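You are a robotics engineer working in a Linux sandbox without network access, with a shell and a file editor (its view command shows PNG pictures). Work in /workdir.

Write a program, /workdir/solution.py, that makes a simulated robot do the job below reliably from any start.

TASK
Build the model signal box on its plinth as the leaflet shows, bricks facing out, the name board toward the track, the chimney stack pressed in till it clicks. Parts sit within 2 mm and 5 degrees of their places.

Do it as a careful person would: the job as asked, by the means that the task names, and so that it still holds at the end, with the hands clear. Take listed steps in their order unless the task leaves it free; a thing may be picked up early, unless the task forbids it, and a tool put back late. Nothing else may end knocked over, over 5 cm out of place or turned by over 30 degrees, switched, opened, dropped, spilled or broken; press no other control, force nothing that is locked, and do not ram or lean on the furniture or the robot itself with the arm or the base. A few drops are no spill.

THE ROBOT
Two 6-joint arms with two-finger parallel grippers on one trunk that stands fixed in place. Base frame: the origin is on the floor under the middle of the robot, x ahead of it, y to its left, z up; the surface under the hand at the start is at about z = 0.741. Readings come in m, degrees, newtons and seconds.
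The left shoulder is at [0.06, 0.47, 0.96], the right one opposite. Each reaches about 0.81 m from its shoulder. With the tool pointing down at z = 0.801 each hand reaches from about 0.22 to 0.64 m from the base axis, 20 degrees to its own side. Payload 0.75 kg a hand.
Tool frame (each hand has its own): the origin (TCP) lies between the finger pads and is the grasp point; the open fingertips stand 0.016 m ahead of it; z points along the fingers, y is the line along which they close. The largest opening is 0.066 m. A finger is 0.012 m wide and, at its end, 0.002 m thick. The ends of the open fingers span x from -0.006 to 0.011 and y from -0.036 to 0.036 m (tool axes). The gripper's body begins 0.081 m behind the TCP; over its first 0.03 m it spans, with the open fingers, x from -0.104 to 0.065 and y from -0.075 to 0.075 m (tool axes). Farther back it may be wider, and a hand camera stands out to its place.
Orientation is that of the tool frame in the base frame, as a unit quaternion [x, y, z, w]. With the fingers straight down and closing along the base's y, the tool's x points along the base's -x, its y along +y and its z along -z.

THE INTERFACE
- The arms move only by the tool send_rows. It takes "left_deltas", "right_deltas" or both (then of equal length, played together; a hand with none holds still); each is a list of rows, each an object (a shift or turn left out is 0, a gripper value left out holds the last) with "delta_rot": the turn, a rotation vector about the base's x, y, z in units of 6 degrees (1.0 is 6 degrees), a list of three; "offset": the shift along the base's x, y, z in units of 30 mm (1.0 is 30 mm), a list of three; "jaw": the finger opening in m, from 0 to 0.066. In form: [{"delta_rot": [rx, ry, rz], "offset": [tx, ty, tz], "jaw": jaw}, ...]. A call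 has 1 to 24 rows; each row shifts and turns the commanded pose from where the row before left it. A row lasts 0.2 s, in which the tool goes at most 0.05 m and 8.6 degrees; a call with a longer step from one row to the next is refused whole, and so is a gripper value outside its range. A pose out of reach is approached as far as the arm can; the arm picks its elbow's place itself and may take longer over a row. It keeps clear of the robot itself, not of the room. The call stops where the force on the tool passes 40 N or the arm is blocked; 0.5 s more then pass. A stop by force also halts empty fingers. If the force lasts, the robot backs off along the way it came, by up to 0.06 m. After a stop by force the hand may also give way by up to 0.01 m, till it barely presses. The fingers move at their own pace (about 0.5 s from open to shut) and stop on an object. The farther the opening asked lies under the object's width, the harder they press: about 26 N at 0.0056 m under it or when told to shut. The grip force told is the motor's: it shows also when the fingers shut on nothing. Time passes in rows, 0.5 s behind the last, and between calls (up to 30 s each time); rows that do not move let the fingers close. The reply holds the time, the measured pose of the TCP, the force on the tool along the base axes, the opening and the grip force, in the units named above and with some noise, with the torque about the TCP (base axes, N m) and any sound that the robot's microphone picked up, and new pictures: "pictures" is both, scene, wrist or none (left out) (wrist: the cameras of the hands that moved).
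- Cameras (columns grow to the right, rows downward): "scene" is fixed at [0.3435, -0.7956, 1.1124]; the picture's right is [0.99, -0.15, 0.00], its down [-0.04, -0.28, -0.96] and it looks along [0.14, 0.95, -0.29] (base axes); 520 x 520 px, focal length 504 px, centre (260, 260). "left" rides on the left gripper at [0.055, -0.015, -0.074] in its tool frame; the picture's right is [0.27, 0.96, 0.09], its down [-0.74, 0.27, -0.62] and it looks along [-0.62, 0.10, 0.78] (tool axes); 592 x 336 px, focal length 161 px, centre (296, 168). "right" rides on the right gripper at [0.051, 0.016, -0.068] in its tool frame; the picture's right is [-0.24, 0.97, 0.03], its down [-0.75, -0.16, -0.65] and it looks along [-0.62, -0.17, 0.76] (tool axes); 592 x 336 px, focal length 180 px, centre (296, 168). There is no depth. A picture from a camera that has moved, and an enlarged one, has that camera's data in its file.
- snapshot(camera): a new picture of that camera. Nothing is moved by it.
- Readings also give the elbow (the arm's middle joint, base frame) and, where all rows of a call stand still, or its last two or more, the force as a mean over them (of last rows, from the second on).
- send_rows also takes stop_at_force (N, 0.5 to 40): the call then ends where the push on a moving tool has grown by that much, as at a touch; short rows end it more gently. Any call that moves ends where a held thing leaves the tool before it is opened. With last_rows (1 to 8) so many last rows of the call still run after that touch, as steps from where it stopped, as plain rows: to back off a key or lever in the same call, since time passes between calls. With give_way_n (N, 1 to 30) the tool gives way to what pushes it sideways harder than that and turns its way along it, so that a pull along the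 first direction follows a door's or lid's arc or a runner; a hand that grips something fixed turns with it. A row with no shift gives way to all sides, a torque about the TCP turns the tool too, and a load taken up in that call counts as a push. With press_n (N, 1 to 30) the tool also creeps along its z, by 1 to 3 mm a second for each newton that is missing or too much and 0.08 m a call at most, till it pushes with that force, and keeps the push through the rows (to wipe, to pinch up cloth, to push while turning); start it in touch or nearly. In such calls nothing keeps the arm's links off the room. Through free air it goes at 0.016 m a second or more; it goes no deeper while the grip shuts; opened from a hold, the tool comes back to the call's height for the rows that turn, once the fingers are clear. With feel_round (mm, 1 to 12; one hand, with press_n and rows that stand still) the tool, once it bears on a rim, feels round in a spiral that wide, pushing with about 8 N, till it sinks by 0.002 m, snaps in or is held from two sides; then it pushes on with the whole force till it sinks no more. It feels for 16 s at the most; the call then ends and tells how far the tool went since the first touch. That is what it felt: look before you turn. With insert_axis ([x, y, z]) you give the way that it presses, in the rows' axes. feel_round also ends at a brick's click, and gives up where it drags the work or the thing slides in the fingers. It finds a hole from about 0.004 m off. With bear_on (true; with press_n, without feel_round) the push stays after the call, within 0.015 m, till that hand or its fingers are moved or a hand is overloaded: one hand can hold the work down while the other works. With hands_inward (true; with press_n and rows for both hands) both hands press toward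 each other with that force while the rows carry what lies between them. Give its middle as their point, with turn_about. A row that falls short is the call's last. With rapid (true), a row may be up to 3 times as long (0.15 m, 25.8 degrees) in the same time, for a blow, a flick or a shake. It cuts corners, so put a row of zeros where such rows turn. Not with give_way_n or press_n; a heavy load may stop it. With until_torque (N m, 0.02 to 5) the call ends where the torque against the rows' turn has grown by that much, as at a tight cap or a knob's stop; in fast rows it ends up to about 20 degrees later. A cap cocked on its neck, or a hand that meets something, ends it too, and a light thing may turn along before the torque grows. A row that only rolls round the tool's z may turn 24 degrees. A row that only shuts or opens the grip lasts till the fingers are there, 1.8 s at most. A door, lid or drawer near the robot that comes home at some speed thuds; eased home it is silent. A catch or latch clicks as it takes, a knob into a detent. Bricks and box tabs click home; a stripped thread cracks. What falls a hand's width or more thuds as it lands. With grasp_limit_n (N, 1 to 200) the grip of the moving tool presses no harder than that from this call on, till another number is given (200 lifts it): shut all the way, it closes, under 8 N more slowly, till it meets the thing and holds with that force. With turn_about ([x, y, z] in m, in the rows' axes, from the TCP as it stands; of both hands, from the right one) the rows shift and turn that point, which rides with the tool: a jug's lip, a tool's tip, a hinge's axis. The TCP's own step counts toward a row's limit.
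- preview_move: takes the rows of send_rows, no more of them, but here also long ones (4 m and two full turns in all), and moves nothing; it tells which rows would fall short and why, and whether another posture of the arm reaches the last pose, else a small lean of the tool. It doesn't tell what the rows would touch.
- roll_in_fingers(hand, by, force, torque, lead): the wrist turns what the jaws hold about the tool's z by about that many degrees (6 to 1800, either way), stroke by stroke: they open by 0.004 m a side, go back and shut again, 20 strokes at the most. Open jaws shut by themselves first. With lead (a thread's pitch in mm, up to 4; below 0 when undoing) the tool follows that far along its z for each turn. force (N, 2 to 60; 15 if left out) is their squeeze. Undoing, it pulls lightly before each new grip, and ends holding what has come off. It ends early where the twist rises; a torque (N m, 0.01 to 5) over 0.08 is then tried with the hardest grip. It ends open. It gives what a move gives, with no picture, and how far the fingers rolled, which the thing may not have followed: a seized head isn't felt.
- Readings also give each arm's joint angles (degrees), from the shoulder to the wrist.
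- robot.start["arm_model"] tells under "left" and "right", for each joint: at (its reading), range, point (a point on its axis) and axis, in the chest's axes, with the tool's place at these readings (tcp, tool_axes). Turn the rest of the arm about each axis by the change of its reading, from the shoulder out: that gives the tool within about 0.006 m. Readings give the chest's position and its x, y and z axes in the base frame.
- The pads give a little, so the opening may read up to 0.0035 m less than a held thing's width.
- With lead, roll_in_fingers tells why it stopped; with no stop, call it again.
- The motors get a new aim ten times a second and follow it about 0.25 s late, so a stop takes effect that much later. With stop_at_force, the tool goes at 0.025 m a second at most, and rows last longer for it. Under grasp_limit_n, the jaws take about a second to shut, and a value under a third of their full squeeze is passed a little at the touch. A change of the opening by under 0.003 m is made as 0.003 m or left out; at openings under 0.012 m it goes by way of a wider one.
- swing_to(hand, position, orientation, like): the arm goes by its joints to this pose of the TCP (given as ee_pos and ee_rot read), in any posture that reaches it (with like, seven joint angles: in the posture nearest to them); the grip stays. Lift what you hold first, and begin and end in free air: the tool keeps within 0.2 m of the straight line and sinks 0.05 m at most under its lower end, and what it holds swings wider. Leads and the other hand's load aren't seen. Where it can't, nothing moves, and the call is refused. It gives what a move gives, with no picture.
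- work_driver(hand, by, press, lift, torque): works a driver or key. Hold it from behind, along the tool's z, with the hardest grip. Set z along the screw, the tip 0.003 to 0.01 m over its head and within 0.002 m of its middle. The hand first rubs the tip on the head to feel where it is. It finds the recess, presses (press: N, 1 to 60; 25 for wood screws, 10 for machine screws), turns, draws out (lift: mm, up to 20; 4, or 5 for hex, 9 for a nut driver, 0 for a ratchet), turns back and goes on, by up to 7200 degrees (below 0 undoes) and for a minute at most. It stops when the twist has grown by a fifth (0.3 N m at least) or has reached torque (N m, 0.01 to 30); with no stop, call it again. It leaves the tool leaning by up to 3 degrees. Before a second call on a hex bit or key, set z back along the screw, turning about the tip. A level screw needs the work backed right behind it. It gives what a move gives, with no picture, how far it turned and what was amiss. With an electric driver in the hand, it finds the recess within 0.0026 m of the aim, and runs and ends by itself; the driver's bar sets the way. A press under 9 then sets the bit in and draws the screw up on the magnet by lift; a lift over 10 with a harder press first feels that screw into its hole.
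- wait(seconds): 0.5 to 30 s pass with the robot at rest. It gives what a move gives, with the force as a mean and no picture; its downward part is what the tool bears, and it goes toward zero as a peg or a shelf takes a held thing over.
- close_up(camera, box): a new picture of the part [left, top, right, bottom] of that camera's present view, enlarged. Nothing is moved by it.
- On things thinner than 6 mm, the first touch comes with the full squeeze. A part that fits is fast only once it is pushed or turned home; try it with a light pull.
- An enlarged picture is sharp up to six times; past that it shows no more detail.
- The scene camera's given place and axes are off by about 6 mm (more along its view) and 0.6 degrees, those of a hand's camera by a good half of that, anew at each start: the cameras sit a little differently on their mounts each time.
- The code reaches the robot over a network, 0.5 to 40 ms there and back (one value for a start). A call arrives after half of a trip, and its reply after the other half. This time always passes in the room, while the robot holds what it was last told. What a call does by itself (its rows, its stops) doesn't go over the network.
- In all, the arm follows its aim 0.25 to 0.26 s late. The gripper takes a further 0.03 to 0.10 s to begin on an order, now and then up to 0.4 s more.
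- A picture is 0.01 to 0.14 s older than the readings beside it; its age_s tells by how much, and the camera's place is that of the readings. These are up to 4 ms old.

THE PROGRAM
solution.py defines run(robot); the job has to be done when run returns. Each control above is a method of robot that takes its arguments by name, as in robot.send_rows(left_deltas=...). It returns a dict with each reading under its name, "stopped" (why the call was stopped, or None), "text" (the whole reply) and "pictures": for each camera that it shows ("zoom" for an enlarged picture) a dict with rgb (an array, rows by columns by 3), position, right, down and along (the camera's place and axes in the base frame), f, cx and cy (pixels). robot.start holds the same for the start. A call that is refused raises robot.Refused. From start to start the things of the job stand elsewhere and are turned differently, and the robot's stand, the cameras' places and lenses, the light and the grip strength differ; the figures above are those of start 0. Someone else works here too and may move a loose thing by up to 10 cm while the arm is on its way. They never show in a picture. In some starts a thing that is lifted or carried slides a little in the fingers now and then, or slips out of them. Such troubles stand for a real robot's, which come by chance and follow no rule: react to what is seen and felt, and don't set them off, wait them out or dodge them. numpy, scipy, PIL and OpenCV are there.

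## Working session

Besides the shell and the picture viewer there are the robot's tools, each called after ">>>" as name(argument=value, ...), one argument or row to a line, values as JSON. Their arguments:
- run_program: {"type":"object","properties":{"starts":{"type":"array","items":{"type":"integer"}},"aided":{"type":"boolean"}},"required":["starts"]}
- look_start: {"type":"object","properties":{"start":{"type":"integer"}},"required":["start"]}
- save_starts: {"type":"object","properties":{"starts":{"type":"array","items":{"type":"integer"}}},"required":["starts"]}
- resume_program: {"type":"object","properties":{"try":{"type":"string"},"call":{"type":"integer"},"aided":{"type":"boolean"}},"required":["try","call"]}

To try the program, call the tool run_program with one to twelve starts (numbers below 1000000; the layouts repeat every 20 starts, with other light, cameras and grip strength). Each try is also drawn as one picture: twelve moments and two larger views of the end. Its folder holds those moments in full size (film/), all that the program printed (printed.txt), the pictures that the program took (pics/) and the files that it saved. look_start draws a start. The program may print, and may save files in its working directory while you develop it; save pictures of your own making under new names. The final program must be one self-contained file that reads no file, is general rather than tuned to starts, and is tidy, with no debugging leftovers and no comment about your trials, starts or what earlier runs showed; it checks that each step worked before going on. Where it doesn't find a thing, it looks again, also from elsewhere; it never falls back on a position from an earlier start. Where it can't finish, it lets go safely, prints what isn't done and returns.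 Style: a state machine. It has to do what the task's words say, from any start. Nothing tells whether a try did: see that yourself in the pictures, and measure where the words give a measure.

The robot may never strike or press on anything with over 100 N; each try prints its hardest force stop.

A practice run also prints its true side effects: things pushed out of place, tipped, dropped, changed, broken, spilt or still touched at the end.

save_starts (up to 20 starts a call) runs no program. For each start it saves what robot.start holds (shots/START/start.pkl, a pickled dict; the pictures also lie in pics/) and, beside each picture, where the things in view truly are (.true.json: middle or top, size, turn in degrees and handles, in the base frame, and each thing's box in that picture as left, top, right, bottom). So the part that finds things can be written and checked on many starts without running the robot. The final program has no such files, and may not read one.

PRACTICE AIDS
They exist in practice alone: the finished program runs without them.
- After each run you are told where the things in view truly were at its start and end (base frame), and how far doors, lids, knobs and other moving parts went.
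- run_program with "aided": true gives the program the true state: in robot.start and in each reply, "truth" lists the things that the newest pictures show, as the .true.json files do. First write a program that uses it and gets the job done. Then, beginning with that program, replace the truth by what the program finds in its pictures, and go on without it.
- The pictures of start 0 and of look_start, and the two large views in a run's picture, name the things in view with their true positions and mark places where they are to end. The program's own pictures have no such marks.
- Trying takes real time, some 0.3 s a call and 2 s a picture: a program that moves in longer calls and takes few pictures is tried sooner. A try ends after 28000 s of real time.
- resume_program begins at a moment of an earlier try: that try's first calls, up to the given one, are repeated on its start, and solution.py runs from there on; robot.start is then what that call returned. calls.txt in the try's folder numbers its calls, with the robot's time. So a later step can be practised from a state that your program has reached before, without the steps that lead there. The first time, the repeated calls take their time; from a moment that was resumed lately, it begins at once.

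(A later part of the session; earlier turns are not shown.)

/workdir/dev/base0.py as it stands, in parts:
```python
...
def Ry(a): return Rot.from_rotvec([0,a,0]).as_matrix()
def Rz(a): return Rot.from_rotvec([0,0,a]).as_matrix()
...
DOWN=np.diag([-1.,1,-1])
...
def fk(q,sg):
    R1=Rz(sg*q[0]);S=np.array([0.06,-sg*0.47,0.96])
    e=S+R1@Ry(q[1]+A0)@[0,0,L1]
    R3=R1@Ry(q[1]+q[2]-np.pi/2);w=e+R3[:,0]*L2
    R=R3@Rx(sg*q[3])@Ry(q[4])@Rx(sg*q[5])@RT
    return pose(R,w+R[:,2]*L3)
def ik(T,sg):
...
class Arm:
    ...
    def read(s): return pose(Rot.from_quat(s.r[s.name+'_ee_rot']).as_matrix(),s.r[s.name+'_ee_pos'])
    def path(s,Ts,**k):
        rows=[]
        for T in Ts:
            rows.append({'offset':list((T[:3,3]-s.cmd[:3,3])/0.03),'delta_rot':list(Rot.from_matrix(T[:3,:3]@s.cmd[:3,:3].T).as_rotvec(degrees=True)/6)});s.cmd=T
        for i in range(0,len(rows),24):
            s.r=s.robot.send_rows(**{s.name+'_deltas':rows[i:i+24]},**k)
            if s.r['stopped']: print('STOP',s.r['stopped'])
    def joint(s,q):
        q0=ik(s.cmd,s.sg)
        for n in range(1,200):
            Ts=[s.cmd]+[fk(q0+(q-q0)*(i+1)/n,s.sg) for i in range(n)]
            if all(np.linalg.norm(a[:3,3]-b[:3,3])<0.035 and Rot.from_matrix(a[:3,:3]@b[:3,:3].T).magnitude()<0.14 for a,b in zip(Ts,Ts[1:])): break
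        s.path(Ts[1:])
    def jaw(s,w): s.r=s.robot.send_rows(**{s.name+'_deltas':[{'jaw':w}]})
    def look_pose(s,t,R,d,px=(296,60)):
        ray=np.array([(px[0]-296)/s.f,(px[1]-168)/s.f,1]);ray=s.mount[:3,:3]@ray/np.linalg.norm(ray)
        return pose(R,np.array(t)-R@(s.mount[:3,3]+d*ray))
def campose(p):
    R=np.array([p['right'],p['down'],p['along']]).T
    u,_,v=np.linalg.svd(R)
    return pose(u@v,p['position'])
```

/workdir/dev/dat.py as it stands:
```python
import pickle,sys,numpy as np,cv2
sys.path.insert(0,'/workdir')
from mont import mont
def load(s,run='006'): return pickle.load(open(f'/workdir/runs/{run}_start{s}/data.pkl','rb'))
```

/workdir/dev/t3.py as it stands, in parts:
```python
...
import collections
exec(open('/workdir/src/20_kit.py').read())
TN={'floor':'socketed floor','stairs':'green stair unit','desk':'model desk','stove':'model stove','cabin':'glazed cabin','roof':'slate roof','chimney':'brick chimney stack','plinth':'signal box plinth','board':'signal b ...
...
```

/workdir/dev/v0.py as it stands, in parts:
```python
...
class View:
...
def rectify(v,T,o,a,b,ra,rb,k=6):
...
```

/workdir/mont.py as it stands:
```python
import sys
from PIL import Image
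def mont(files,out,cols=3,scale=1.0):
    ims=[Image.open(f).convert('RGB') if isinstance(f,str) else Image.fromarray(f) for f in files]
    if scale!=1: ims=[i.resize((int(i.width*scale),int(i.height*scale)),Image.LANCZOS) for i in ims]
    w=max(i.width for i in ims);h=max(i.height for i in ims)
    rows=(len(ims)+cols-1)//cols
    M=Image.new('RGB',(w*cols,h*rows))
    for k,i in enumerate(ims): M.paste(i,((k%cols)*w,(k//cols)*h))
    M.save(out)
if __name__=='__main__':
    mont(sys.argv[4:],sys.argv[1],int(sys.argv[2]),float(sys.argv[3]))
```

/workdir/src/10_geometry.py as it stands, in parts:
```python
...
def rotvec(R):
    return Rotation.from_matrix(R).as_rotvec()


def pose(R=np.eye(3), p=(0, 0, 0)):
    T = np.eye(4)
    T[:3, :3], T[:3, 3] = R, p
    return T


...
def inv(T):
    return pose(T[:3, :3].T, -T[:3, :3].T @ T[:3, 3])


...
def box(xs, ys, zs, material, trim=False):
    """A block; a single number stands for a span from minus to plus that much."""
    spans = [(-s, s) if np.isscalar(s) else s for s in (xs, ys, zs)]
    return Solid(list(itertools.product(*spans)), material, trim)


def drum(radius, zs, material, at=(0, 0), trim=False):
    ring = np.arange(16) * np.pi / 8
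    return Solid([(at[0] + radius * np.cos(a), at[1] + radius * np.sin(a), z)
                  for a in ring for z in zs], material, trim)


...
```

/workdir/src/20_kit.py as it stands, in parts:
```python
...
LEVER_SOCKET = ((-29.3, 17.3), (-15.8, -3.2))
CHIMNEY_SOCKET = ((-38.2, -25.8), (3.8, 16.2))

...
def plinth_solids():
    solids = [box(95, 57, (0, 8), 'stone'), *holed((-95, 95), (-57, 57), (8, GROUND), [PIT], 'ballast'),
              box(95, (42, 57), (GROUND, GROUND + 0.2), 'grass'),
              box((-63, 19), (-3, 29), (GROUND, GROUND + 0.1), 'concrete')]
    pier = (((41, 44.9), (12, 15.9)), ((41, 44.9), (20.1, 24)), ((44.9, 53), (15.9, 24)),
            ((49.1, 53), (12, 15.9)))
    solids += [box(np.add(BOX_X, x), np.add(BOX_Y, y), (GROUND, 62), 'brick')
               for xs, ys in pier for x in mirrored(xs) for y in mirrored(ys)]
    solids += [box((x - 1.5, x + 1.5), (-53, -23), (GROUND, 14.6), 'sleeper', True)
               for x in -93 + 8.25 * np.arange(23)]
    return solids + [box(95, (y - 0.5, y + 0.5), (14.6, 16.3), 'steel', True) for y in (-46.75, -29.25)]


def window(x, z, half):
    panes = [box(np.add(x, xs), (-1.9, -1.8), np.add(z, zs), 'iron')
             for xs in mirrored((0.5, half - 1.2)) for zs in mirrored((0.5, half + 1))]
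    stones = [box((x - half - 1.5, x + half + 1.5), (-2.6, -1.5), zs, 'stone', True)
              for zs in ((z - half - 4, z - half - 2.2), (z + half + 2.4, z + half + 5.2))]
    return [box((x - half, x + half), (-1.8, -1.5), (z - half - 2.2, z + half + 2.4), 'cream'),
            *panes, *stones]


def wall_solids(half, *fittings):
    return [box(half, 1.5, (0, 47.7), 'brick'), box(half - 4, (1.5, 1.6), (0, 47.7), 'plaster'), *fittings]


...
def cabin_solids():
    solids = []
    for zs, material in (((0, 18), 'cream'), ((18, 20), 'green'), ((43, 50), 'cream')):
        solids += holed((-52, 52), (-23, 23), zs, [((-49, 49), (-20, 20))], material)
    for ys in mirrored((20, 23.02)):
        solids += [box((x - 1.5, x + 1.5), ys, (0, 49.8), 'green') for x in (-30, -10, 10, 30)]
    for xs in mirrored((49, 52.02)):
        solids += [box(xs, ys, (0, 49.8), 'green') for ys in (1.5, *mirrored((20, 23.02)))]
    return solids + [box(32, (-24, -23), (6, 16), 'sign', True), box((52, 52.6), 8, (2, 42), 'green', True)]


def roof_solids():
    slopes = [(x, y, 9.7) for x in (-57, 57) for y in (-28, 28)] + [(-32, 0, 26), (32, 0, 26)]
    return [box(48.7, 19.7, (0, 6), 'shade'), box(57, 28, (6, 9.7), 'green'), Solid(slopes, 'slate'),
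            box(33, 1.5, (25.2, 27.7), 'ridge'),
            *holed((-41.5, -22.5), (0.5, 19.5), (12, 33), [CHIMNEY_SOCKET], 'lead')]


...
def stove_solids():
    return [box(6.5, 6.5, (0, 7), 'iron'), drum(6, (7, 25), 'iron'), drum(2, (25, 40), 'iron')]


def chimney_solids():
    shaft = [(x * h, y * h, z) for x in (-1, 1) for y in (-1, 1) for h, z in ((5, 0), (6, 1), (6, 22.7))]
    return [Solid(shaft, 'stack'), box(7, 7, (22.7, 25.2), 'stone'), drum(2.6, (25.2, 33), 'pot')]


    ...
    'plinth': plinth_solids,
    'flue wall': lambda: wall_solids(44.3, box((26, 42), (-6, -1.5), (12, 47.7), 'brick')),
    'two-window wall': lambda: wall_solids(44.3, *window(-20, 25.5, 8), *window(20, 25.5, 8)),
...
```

```bash
cd /workdir
python3 - <<'E'
s=open('src/20_kit.py').read()
for a,b in [("44.9","44.8"),("15.9","15.85"),("20.1,","20.15,"),("49.1","49.15"),
("(-1.9, -1.8)","(-2.1, -2)"),("(-2.6, -1.5)","(-2.7, -1.7)"),("(-1.8, -1.5)","(-2, -1.7)"),("box(half, 1.5,","box(half, 1.7,"),("(1.5, 1.6)","(1.7, 1.8)"),("(-6, -1.5)","(-6, -1.7)"),
("z - half - 4,","z - half - 4.5,"),("z - half - 2.2","z - half - 2.4"),("z + half + 2.4","z + half + 2"),("z + half + 5.2","z + half + 5.4"),
("box(48.7, 19.7, (0, 6)","box(48, 19, (0, 6)"),("(6, 9.7)","(6, 10)"),("(x, y, 9.7)","(x, y, 10)"),("27.7)","27.8)"),("((-38.2, -25.8), (3.8, 16.2))","((-38.25, -25.75), (3.75, 16.25))"),
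("22.7","22.5"),("25.2), 'stone'","25), 'stone'"),("(25.2, 33)","(25, 33)"),("drum(6, (7","drum(6.25, (7"),("(52, 52.6)","(52, 52.4)"),("(x - 1.5, x + 1.5), ys","(x - 1.4, x + 1.4), ys"),("(x - 1.5, x + 1.5), (-53","(x - 1.55, x + 1.6), (-53"),("y - 0.5, y + 0.5","y - 0.6, y + 0.6")]:
    assert a in s,a;s=s.replace(a,b)
open('src/20_kit.py','w').write(s)
E
cat > dev/fric.py <<'E'
def run(robot):
    a=Arm(robot,'right');out=[]
    q0=ik(pose(Rot.from_rotvec([0.25,-0.15,0]).as_matrix()@DOWN,[0.41,-0.06,0.87]),1);a.joint(q0);q=q0.copy()
    def rec(tag):
        p=robot.snapshot(camera='right')['pictures']['right'];qq=ik(campose(p)@np.linalg.inv(a.mount),1)
        out.append((tag,q.copy(),qq,a.r['right_ft_force'],a.r['right_ft_torque']))
    for j,st in enumerate((0.04,0.1,0.1,0.06,0.06,0.1)):
        for sg,n in ((1,22),(-1,30),(1,8)):
            for i in range(n):
                q[j]+=np.radians(st*sg);a.path([fk(q,1)]);rec(('ramp',j))
    for j in (0,3,4):
      for sg in (1,-1):
        for amp in np.arange(1,13)*(0.05 if j==0 else 0.1):
            d=np.zeros(6);d[j]=np.radians(amp*sg);a.path([fk(q+d,1),fk(q,1)]);rec(('pulse',j))
    pickle.dump(out,open('data.pkl','wb'))
E
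cat dev/base0.py dev/fric.py > solution.py
```

```text
(no output)
```

>>> run_program(
  starts=[0,18],
)

```text
start 0: the program ran to its end; ended at 329 s after 865 calls; force stops 0; side effects: none; picture: runs/008_start0/film.png
truly, at the start (base frame, m): two-window wall middle [0.499, 0.246, 0.775], turned -92.0 degrees; flue wall middle [0.448, 0.242, 0.775], turned -90.0 degrees; door wall middle [0.371, 0.282, 0.775], turned -90.0 degrees; one-window wall middle [0.371, 0.202, 0.775], turned -90.0 degrees; socketed floor middle [0.55, 0.013, 0.759], turned 7.0 degrees; lever frame middle [0.606, -0.184, 0.764], turned -4.0 degrees; model stove middle [0.559, -0.237, 0.771], turned 85.0 degrees; model desk middle [0.282, -0.226, 0.753], turned -4.0 degrees; glazed cabin middle [0.33, -0.154, 0.776], turned 83.0 degrees; slate roof middle [0.446, -0.193, 0.768], turned 78.0 degrees; green stair unit middle [0.509, -0.269, 0.78], turned 114.0 degrees; brick chimney stack middle [0.553, -0.057, 0.758], turned 103.0 degrees; signal box plinth middle [0.403, 0.008, 0.782], turned -90.0 degrees; signal box kit board middle [0.446, 0.008, 0.751], turned -90.0 degrees
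truly, at the end (base frame, m): two-window wall middle [0.499, 0.246, 0.775], turned -92.0 degrees; flue wall middle [0.448, 0.242, 0.775], turned -90.0 degrees; door wall middle [0.371, 0.282, 0.775], turned -90.0 degrees; one-window wall middle [0.371, 0.202, 0.775], turned -90.0 degrees; socketed floor middle [0.55, 0.013, 0.759], turned 7.0 degrees; lever frame middle [0.606, -0.184, 0.764], turned -4.0 degrees; model stove middle [0.559, -0.237, 0.771], turned 85.0 degrees; model desk middle [0.282, -0.226, 0.753], turned -4.0 degrees; glazed cabin middle [0.33, -0.154, 0.776], turned 83.0 degrees; slate roof middle [0.446, -0.193, 0.768], turned 78.0 degrees; green stair unit middle [0.509, -0.269, 0.78], turned 114.0 degrees; brick chimney stack middle [0.553, -0.057, 0.758], turned 103.0 degrees; signal box plinth middle [0.403, 0.008, 0.782], turned -90.0 degrees; signal box kit board middle [0.446, 0.008, 0.751], turned -90.0 degrees; signal box leaflet middle [0.788, -0.006, 0.872], turned -76.0 degrees

start 18: the program ran to its end; ended at 351 s after 865 calls; force stops 0; side effects: none; picture: runs/008_start18/film.png
truly, at the start (base frame, m): two-window wall middle [0.474, 0.316, 0.774], turned -97.0 degrees; flue wall middle [0.408, 0.324, 0.774], turned -97.0 degrees; door wall middle [0.341, 0.369, 0.774], turned -97.0 degrees; one-window wall middle [0.345, 0.296, 0.774], turned -102.0 degrees; socketed floor middle [0.479, 0.178, 0.759], turned -9.0 degrees; lever frame middle [0.332, -0.075, 0.768], turned 89.0 degrees; model stove middle [0.369, -0.152, 0.77], turned -69.0 degrees; model desk middle [0.196, -0.124, 0.753], turned -151.0 degrees; glazed cabin middle [0.433, -0.089, 0.775], turned 135.0 degrees; slate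 roof middle [0.457, 0.05, 0.767], turned -81.0 degrees; green stair unit middle [0.416, -0.172, 0.779], turned 176.0 degrees; brick chimney stack middle [0.414, 0.501, 0.748], turned 137.0 degrees; signal box plinth middle [0.341, 0.113, 0.781], turned -97.0 degrees; signal box kit board middle [0.381, 0.108, 0.751], turned -97.0 degrees; signal box leaflet middle [0.701, 0.048, 0.879], turned -92.0 degrees; green t-shirt middle [0.461, -0.414, 0.773], its own corners (two of the hem, then the upper outer ends) [[0.54, -0.419, 0.743], [0.468, -0.419, 0.743], [0.424, -0.311, 0.743], [0.507, -0.497, 0.743]], the middle of its top edge [0.381, -0.382, 0.747], 20% lying open
truly, at the end (base frame, m): two-window wall middle [0.474, 0.316, 0.774], turned -97.0 degrees; flue wall middle [0.408, 0.324, 0.774], turned -97.0 degrees; door wall middle [0.341, 0.369, 0.774], turned -97.0 degrees; one-window wall middle [0.345, 0.296, 0.774], turned -102.0 degrees; socketed floor middle [0.479, 0.178, 0.759], turned -9.0 degrees; lever frame middle [0.332, -0.075, 0.768], turned 89.0 degrees; model stove middle [0.369, -0.152, 0.77], turned -69.0 degrees; model desk middle [0.196, -0.124, 0.753], turned -151.0 degrees; glazed cabin middle [0.433, -0.089, 0.775], turned 135.0 degrees; slate roof middle [0.457, 0.05, 0.767], turned -81.0 degrees; green stair unit middle [0.416, -0.172, 0.779], turned 176.0 degrees; brick chimney stack middle [0.414, 0.501, 0.748], turned 137.0 degrees; signal box kit board middle [0.381, 0.108, 0.751], turned -97.0 degrees; signal box plinth middle [0.341, 0.113, 0.781], turned -97.0 degrees; signal box leaflet middle [0.701, 0.048, 0.879], turned -92.0 degrees; green t-shirt middle [0.461, -0.414, 0.773], its own corners (two of the hem, then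 the upper outer ends) [[0.54, -0.419, 0.743], [0.468, -0.419, 0.743], [0.424, -0.311, 0.743], [0.507, -0.497, 0.743]], the middle of its top edge [0.381, -0.382, 0.747], 20% lying open
```

```bash
cd /workdir/dev; python3 - <<'E'
from dat import *
for s in (0,18):
    o=load(s,'008')
    for tag in dict.fromkeys(x[0] for x in o):
        idx=[i for i,x in enumerate(o) if x[0]==tag];j=tag[1]
        Q=np.degrees([o[i][2] for i in idx])*100;C=np.degrees([o[i][1] for i in idx])*100
        lag=(C-Q)[:,j]
        print(s,tag,'lag',int(lag.max()),int(lag.min()),'d',' '.join(str(int(round(d))) for d in np.diff(Q[:,j])),'oth',np.ptp(Q,axis=0).round())
E
```

```text
0 ('ramp', 0) lag 34 -26 d 1 0 0 1 0 0 1 9 3 -3 1 2 0 4 0 5 10 0 7 6 -1 1 0 0 1 0 -2 0 0 0 -6 -6 -1 -12 0 0 -2 0 0 0 0 -6 -5 -3 0 0 -19 0 -6 0 -9 0 0 0 0 1 0 0 1 oth [79. 48. 64. 48. 65. 91.]
0 ('ramp', 1) lag 98 -106 d -6 11 6 0 -1 31 8 5 20 -1 0 9 7 21 8 4 38 16 2 7 14 0 0 0 -1 1 0 0 0 -3 0 0 -1 2 0 0 -1 -4 -3 -17 -25 0 0 -4 -44 -4 -11 -2 1 -18 -18 0 0 0 2 0 -1 0 6 oth [ 11. 206.  50.  40.  79.  50.]
0 ('ramp', 2) lag -52 -133 d 0 7 32 0 8 0 0 4 39 25 3 0 0 15 13 1 0 44 0 44 4 0 2 -33 -7 -7 0 0 -32 -9 -8 1 -16 -24 -10 -32 0 0 -21 -7 -4 0 -12 -2 -3 -21 -29 -20 7 1 2 0 -6 0 9 9 -2 -1 0 oth [ 14.   9. 296.  59.  88.  49.]
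0 ('ramp', 3) lag 21 -61 d 0 0 0 0 36 5 0 0 0 0 39 2 0 0 0 0 45 0 0 0 2 1 0 0 0 0 0 0 -22 -1 0 0 0 0 -29 0 0 0 -31 -2 0 0 0 -33 0 0 0 0 -32 0 0 0 0 0 0 0 0 0 0 oth [ 11.   7.  36. 151.  35.  62.]
0 ('ramp', 4) lag 99 -11 d -4 0 0 0 0 0 33 2 0 0 -1 0 0 28 1 2 0 1 0 20 0 1 0 0 11 0 0 -4 -1 0 0 0 0 0 0 0 0 -86 -3 0 0 -1 0 0 0 0 0 0 0 0 0 0 0 0 0 0 0 0 -8 oth [  5.   4.  11.  49. 103.  31.]
0 ('ramp', 5) lag 58 -76 d 0 46 0 0 0 0 62 2 1 0 55 0 0 0 0 0 57 0 0 0 52 9 0 -49 0 0 0 -13 -6 -5 0 -47 0 0 0 -18 1 0 0 -67 1 0 0 0 0 -48 0 -18 0 1 -76 0 0 -9 1 76 1 0 0 oth [  6.   9.  22.  73.  44. 354.]
0 ('pulse', 0) lag 30 -35 d 0 0 4 4 2 2 0 19 8 3 -1 -19 -6 -8 -5 -3 0 -3 -5 -11 0 -3 3 oth [66.  5. 11. 48. 13. 39.]
0 ('pulse', 3) lag 16 -51 d 1 0 0 0 12 -34 26 6 7 10 -31 -1 -1 0 -11 14 -28 30 -38 11 -9 18 -24 oth [14.  7. 22. 68. 42. 36.]
0 ('pulse', 4) lag 79 -28 d 0 39 -31 1 30 2 0 16 36 -40 0 0 0 0 -29 -17 -15 0 48 -49 46 -52 4 oth [  4.   5.  30.  38. 108.  25.]
18 ('ramp', 0) lag 22 -17 d 0 1 0 0 -1 1 0 1 0 18 1 1 0 5 0 13 0 15 1 0 0 0 0 0 0 0 0 -9 0 0 0 -9 -8 -4 -6 -4 -6 -8 -8 0 -6 0 -9 0 -1 0 0 0 0 -5 -6 0 -1 0 0 5 2 0 0 oth [90.  8. 67. 47. 20. 89.]
18 ('ramp', 1) lag 127 -102 d 1 -1 11 21 -2 0 14 24 0 1 0 0 5 20 16 6 44 1 0 5 14 3 7 1 -5 1 -1 0 0 0 -5 0 0 5 -1 1 0 0 -1 2 -14 -5 -13 -20 -18 0 -24 0 -9 0 -1 -1 1 -8 0 5 0 0 -1 oth [  4. 193.  40.  45.  76.  51.]
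18 ('ramp', 2) lag -68 -168 d 9 26 3 13 -1 0 34 10 6 14 0 44 0 0 2 18 8 38 0 3 19 -2 2 -4 -27 -35 -1 1 0 0 -43 -1 -7 -11 -29 -25 4 1 -2 -6 0 -4 0 -21 -2 -1 -41 -42 0 0 0 0 -1 -1 -2 0 4 9 3 oth [  6.  12. 301.  47.  96.  26.]
18 ('ramp', 3) lag 28 -73 d 0 0 0 0 0 0 0 0 0 0 83 1 0 -2 0 0 0 0 0 1 30 0 0 0 0 0 0 -16 0 0 0 0 0 -76 -1 0 0 0 0 0 0 0 0 0 0 -46 -6 0 0 0 0 0 0 0 0 0 0 0 -4 oth [  7.   9.  62. 151.  54.  55.]
18 ('ramp', 4) lag 119 7 d -3 -16 1 -1 5 0 0 44 0 -1 3 0 0 0 0 0 0 53 17 0 0 0 0 0 0 0 0 -41 0 1 0 0 0 0 0 -29 7 0 0 4 -54 -2 0 0 0 2 0 10 0 -9 -1 0 -15 -8 0 0 0 -1 -9 oth [  6.   6.  24.  40. 145.  29.]
18 ('ramp', 5) lag 58 -77 d 0 0 1 0 58 0 0 0 0 71 0 0 8 4 0 0 21 3 0 0 5 0 0 0 0 0 0 -46 0 0 0 -38 0 0 0 1 -20 0 0 -21 -6 0 -20 -1 0 -12 0 0 -81 0 0 0 0 -7 -26 -2 51 0 0 oth [  6.   9.   9.  66.  56. 277.]
18 ('pulse', 0) lag 25 -27 d 0 0 0 0 1 2 1 17 6 -13 7 -11 1 -18 0 4 -1 0 -13 -8 3 1 -3 oth [53.  8. 32. 18. 43. 70.]
18 ('pulse', 3) lag 26 -64 d 0 23 0 42 2 0 1 0 -38 5 17 1 0 0 -1 -31 -12 27 -45 0 0 -13 44 oth [ 7.  8. 12. 90. 44. 56.]
18 ('pulse', 4) lag 106 11 d -2 9 -1 0 0 1 16 -20 22 -48 20 -5 0 -15 4 -6 18 -3 15 -36 -38 16 65 oth [10.  7. 32. 33. 95. 44.]
```

```bash
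cd /workdir/dev; python3 - <<'E'
from v0 import *
o,tr=load(0)
for p in o:
    if p['tag'] in('wide',) and p['cam']=='right' or p['tag']=='fingers' and p['cam']=='right': print((1000*(p['cmd'][:3,3]-p['read'][:3,3])).round(1),np.degrees(rotvec(p['cmd'][:3,:3]@p['read'][:3,:3].T)).round(1),np.round(p['q']).astype(int))
E
```

```text
[ 2.5  3.3 -0.4] [ 2.4 -1.1  0.8] [  64   39    0   60  -14   77 -137]
[ 1.7  0.9 11.1] [ 1.3 -0.7  0.5] [31 34  0 74 37 69 60]
[0.5 1.2 0.2] [-0.2 -1.3  0.4] [46 49  0 42 15 83 -5]
[-0.9 -0.7 16.9] [ 2.8 -0.4 -0.2] [ 59  44   0  37  -8  95 137]
[ 0.3 -0.2  9.8] [ 1.5 -2.8 -0.7] [ 32  31   0  73  37  74 -96]
[ 0.3 -1.9 14.3] [ 1.5 -3.1 -0.4] [ 51  28   0  65   7  76 -62]
[ 1.6  0.2 -3.2] [ 0.2  0.7 -0.1] [47 32  0 69 10 66 77]
[2.2 0.  7.9] [ 0.1 -1.7 -0.6] [ 41  19   0 106  49  31 -49]
[ 2.9  0.9 -1.2] [ 0.9 -2.   0. ] [ 78  47   0  62 -43  74 -42]
[ 2.  -0.3 11.6] [ 1.3 -1.4 -0.5] [ 63  32   0  67 -15  69  15]
[ 1.8  0.5 -0.2] [ 1.1  0.7 -0.1] [ 57  45   0  43  -7  89 124]
[2.5 0.9 8.2] [ 2.5 -1.7 -0.3] [  54   24    0   90    5   46 -130]
[ 1.2  1.9 -0.1] [ 0.6 -1.9 -0.3] [ 72  45   0  53 -29  80 -33]
[ 0.9 -0.7  7.7] [ 2.2 -1.8  0.1] [ 69  22   0  82 -22  64 -63]
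[0.5 2.  0.6] [0.8 0.5 0.5] [30 48  0 52 38 85 70]
[ 0.6  1.8 12. ] [ 3.1 -1.7  0.7] [  62   41    0   58  -10   78 -124]
[ 1.9  0.4 13. ] [ 3.  -1.  -0.5] [ 44  32   0  65  14  76 161]
[ 2.3  0.8 -0.4] [0.7 0.5 0.5] [44 45  0 46 14 86 90]
[ 3.6  0.3 10. ] [ 1.7  0.1 -0.1] [ 77  36   0  71 -40  73 122]
[ 1.  -1.   5.1] [ 2.4 -1.4 -0.7] [ 33  14   0 107  47  46 168]
[2.2 0.5 0.1] [1.1 0.3 0.3] [ 56  40   0  47  -5  88 128]
[0.1 0.1 8. ] [ 1.  -2.2 -0.5] [ 43  20   0  85  21  58 -49]
[0.2 0.9 4.3] [ 2.  -2.3 -0.2] [  51    9    0  112   15   26 -117]
[ 2.7  1.4 -0.5] [-0.  -0.   0.4] [38 24  0 92 37 47 25]
[0.5 1.8 4. ] [ 0.  -0.8 -0.1] [33 15  0 98  0 68 33]
[0.8 2.7 4.2] [ 0.2 -0.7  0. ] [33 15  0 98  0 68 33]
[1.5 2.8 3. ] [ 0.1 -0.8  0. ] [33 15  0 98  0 68 33]
[1.5 2.8 3. ] [ 0.3 -0.7  0. ] [33 15  0 98  0 68 33]
```

```bash
cd /workdir
cat > dev/grip.py <<'E'
def run(robot):
    a=Arm(robot,'right');L=Arm(robot,'left');out=[]
    L.joint(ik(pose(DOWN,[0.15,0.75,1.08]),-1))
    sc=robot.start['pictures']['scene'];C=campose(sc);p=C[:3,3]+0.6*C[:3,2]+[0.03,0,0.13];d=p-C[:3,3];az=np.arctan2(d[1],d[0])
    for yaw,w in ((az-np.pi/2,0.066),(az,0.066),(az,0.012),(az+np.pi/2,0.066)):
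        a.joint(ik(pose(Rz(yaw)@DOWN,p),1));a.jaw(w)
        for dz,h in ((0.08,150),(0.03,62)):
            c=np.linalg.inv(C)@np.r_[p+[0,0,dz],1];u=c[:2]/c[2]*sc['f']+260
            z=dict(robot.close_up(camera='scene',box=[int(u[0]-h),int(max(0,u[1]-h)),int(u[0]+h),int(u[1]+h)])['pictures']['zoom']);z['read']=a.read();out.append(z)
    q=ik(a.look_pose([0.775,0.05,0.885],Rz(0.75)@Ry(-0.95)@DOWN,0.26),1)
    a.joint(ik(pose(DOWN,[0.3,-0.2,1.05]),1));L.joint(ik(pose(DOWN,[0.35,0.4,1.08]),-1))
    L.joint(ik(L.look_pose([0.775,0.02,0.895],Rz(-0.1)@Ry(-1.1)@DOWN,0.27),-1))
    for b in ([296,30,396,86],[230,75,330,131]): out.append(dict(robot.close_up(camera='left',box=b)['pictures']['zoom']))
    pickle.dump(out,open('data.pkl','wb'))
E
cat dev/base0.py dev/grip.py > solution.py
```

```text
(no output)
```

>>> run_program(
  starts=[0],
)

```text
start 0: the program ran to its end; ended at 30 s after 23 calls; force stops 0; side effects: none; picture: runs/009_start0/film.png
truly, at the start (base frame, m): two-window wall middle [0.499, 0.246, 0.775], turned -92.0 degrees; flue wall middle [0.448, 0.242, 0.775], turned -90.0 degrees; door wall middle [0.371, 0.282, 0.775], turned -90.0 degrees; one-window wall middle [0.371, 0.202, 0.775], turned -90.0 degrees; socketed floor middle [0.55, 0.013, 0.759], turned 7.0 degrees; lever frame middle [0.606, -0.184, 0.764], turned -4.0 degrees; model stove middle [0.559, -0.237, 0.771], turned 85.0 degrees; model desk middle [0.282, -0.226, 0.753], turned -4.0 degrees; glazed cabin middle [0.33, -0.154, 0.776], turned 83.0 degrees; slate roof middle [0.446, -0.193, 0.768], turned 78.0 degrees; green stair unit middle [0.509, -0.269, 0.78], turned 114.0 degrees; brick chimney stack middle [0.553, -0.057, 0.758], turned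 103.0 degrees; signal box plinth middle [0.403, 0.008, 0.782], turned -90.0 degrees; signal box kit board middle [0.446, 0.008, 0.751], turned -90.0 degrees
truly, at the end (base frame, m): two-window wall middle [0.499, 0.246, 0.775], turned -92.0 degrees; flue wall middle [0.448, 0.242, 0.775], turned -90.0 degrees; door wall middle [0.371, 0.282, 0.775], turned -90.0 degrees; one-window wall middle [0.371, 0.202, 0.775], turned -90.0 degrees; socketed floor middle [0.55, 0.013, 0.759], turned 7.0 degrees; lever frame middle [0.606, -0.184, 0.764], turned -4.0 degrees; model stove middle [0.559, -0.237, 0.771], turned 85.0 degrees; model desk middle [0.282, -0.226, 0.753], turned -4.0 degrees; glazed cabin middle [0.33, -0.154, 0.776], turned 83.0 degrees; slate roof middle [0.446, -0.193, 0.768], turned 78.0 degrees; green stair unit middle [0.509, -0.269, 0.78], turned 114.0 degrees; brick chimney stack middle [0.553, -0.057, 0.758], turned 103.0 degrees; signal box leaflet middle [0.788, -0.006, 0.872], turned -76.0 degrees; signal box kit board middle [0.446, 0.008, 0.751], turned -90.0 degrees; signal box plinth middle [0.403, 0.008, 0.782], turned -90.0 degrees; red plug middle [0.592, 0.425, 0.747], turned 90.0 degrees
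```

```bash
cd /workdir/dev; python3 - <<'E'
from v0 import *
o=load(0,'009');ims=[]
def T(p):
    t=p['read'].copy();t[:3,3]*=1000;return t
A=[rectify(View(o[0]),T(o[0]),(0,0,0),X,-Z,(-160,100),(-30,170),2.6),rectify(View(o[2]),T(o[2]),(0,0,0),Y,-Z,(-90,90),(-30,170),2.6)]
B=[rectify(View(o[1]),T(o[1]),(0,-33,0),X,-Z,(-50,50),(-25,79),5),rectify(View(o[3]),T(o[3]),(0,0,0),Y,-Z,(-75,75),(-25,79),5)]
mont([np.hstack(A),np.hstack(B),np.hstack([o[8]['rgb'][::-1,::-1],o[9]['rgb'][::-1,::-1]])],'/tmp/a.png',1)
im=cv2.imread('/tmp/a.png');cv2.imwrite('/tmp/a.png',im[:1376])
E
```

```text
(no output)
```

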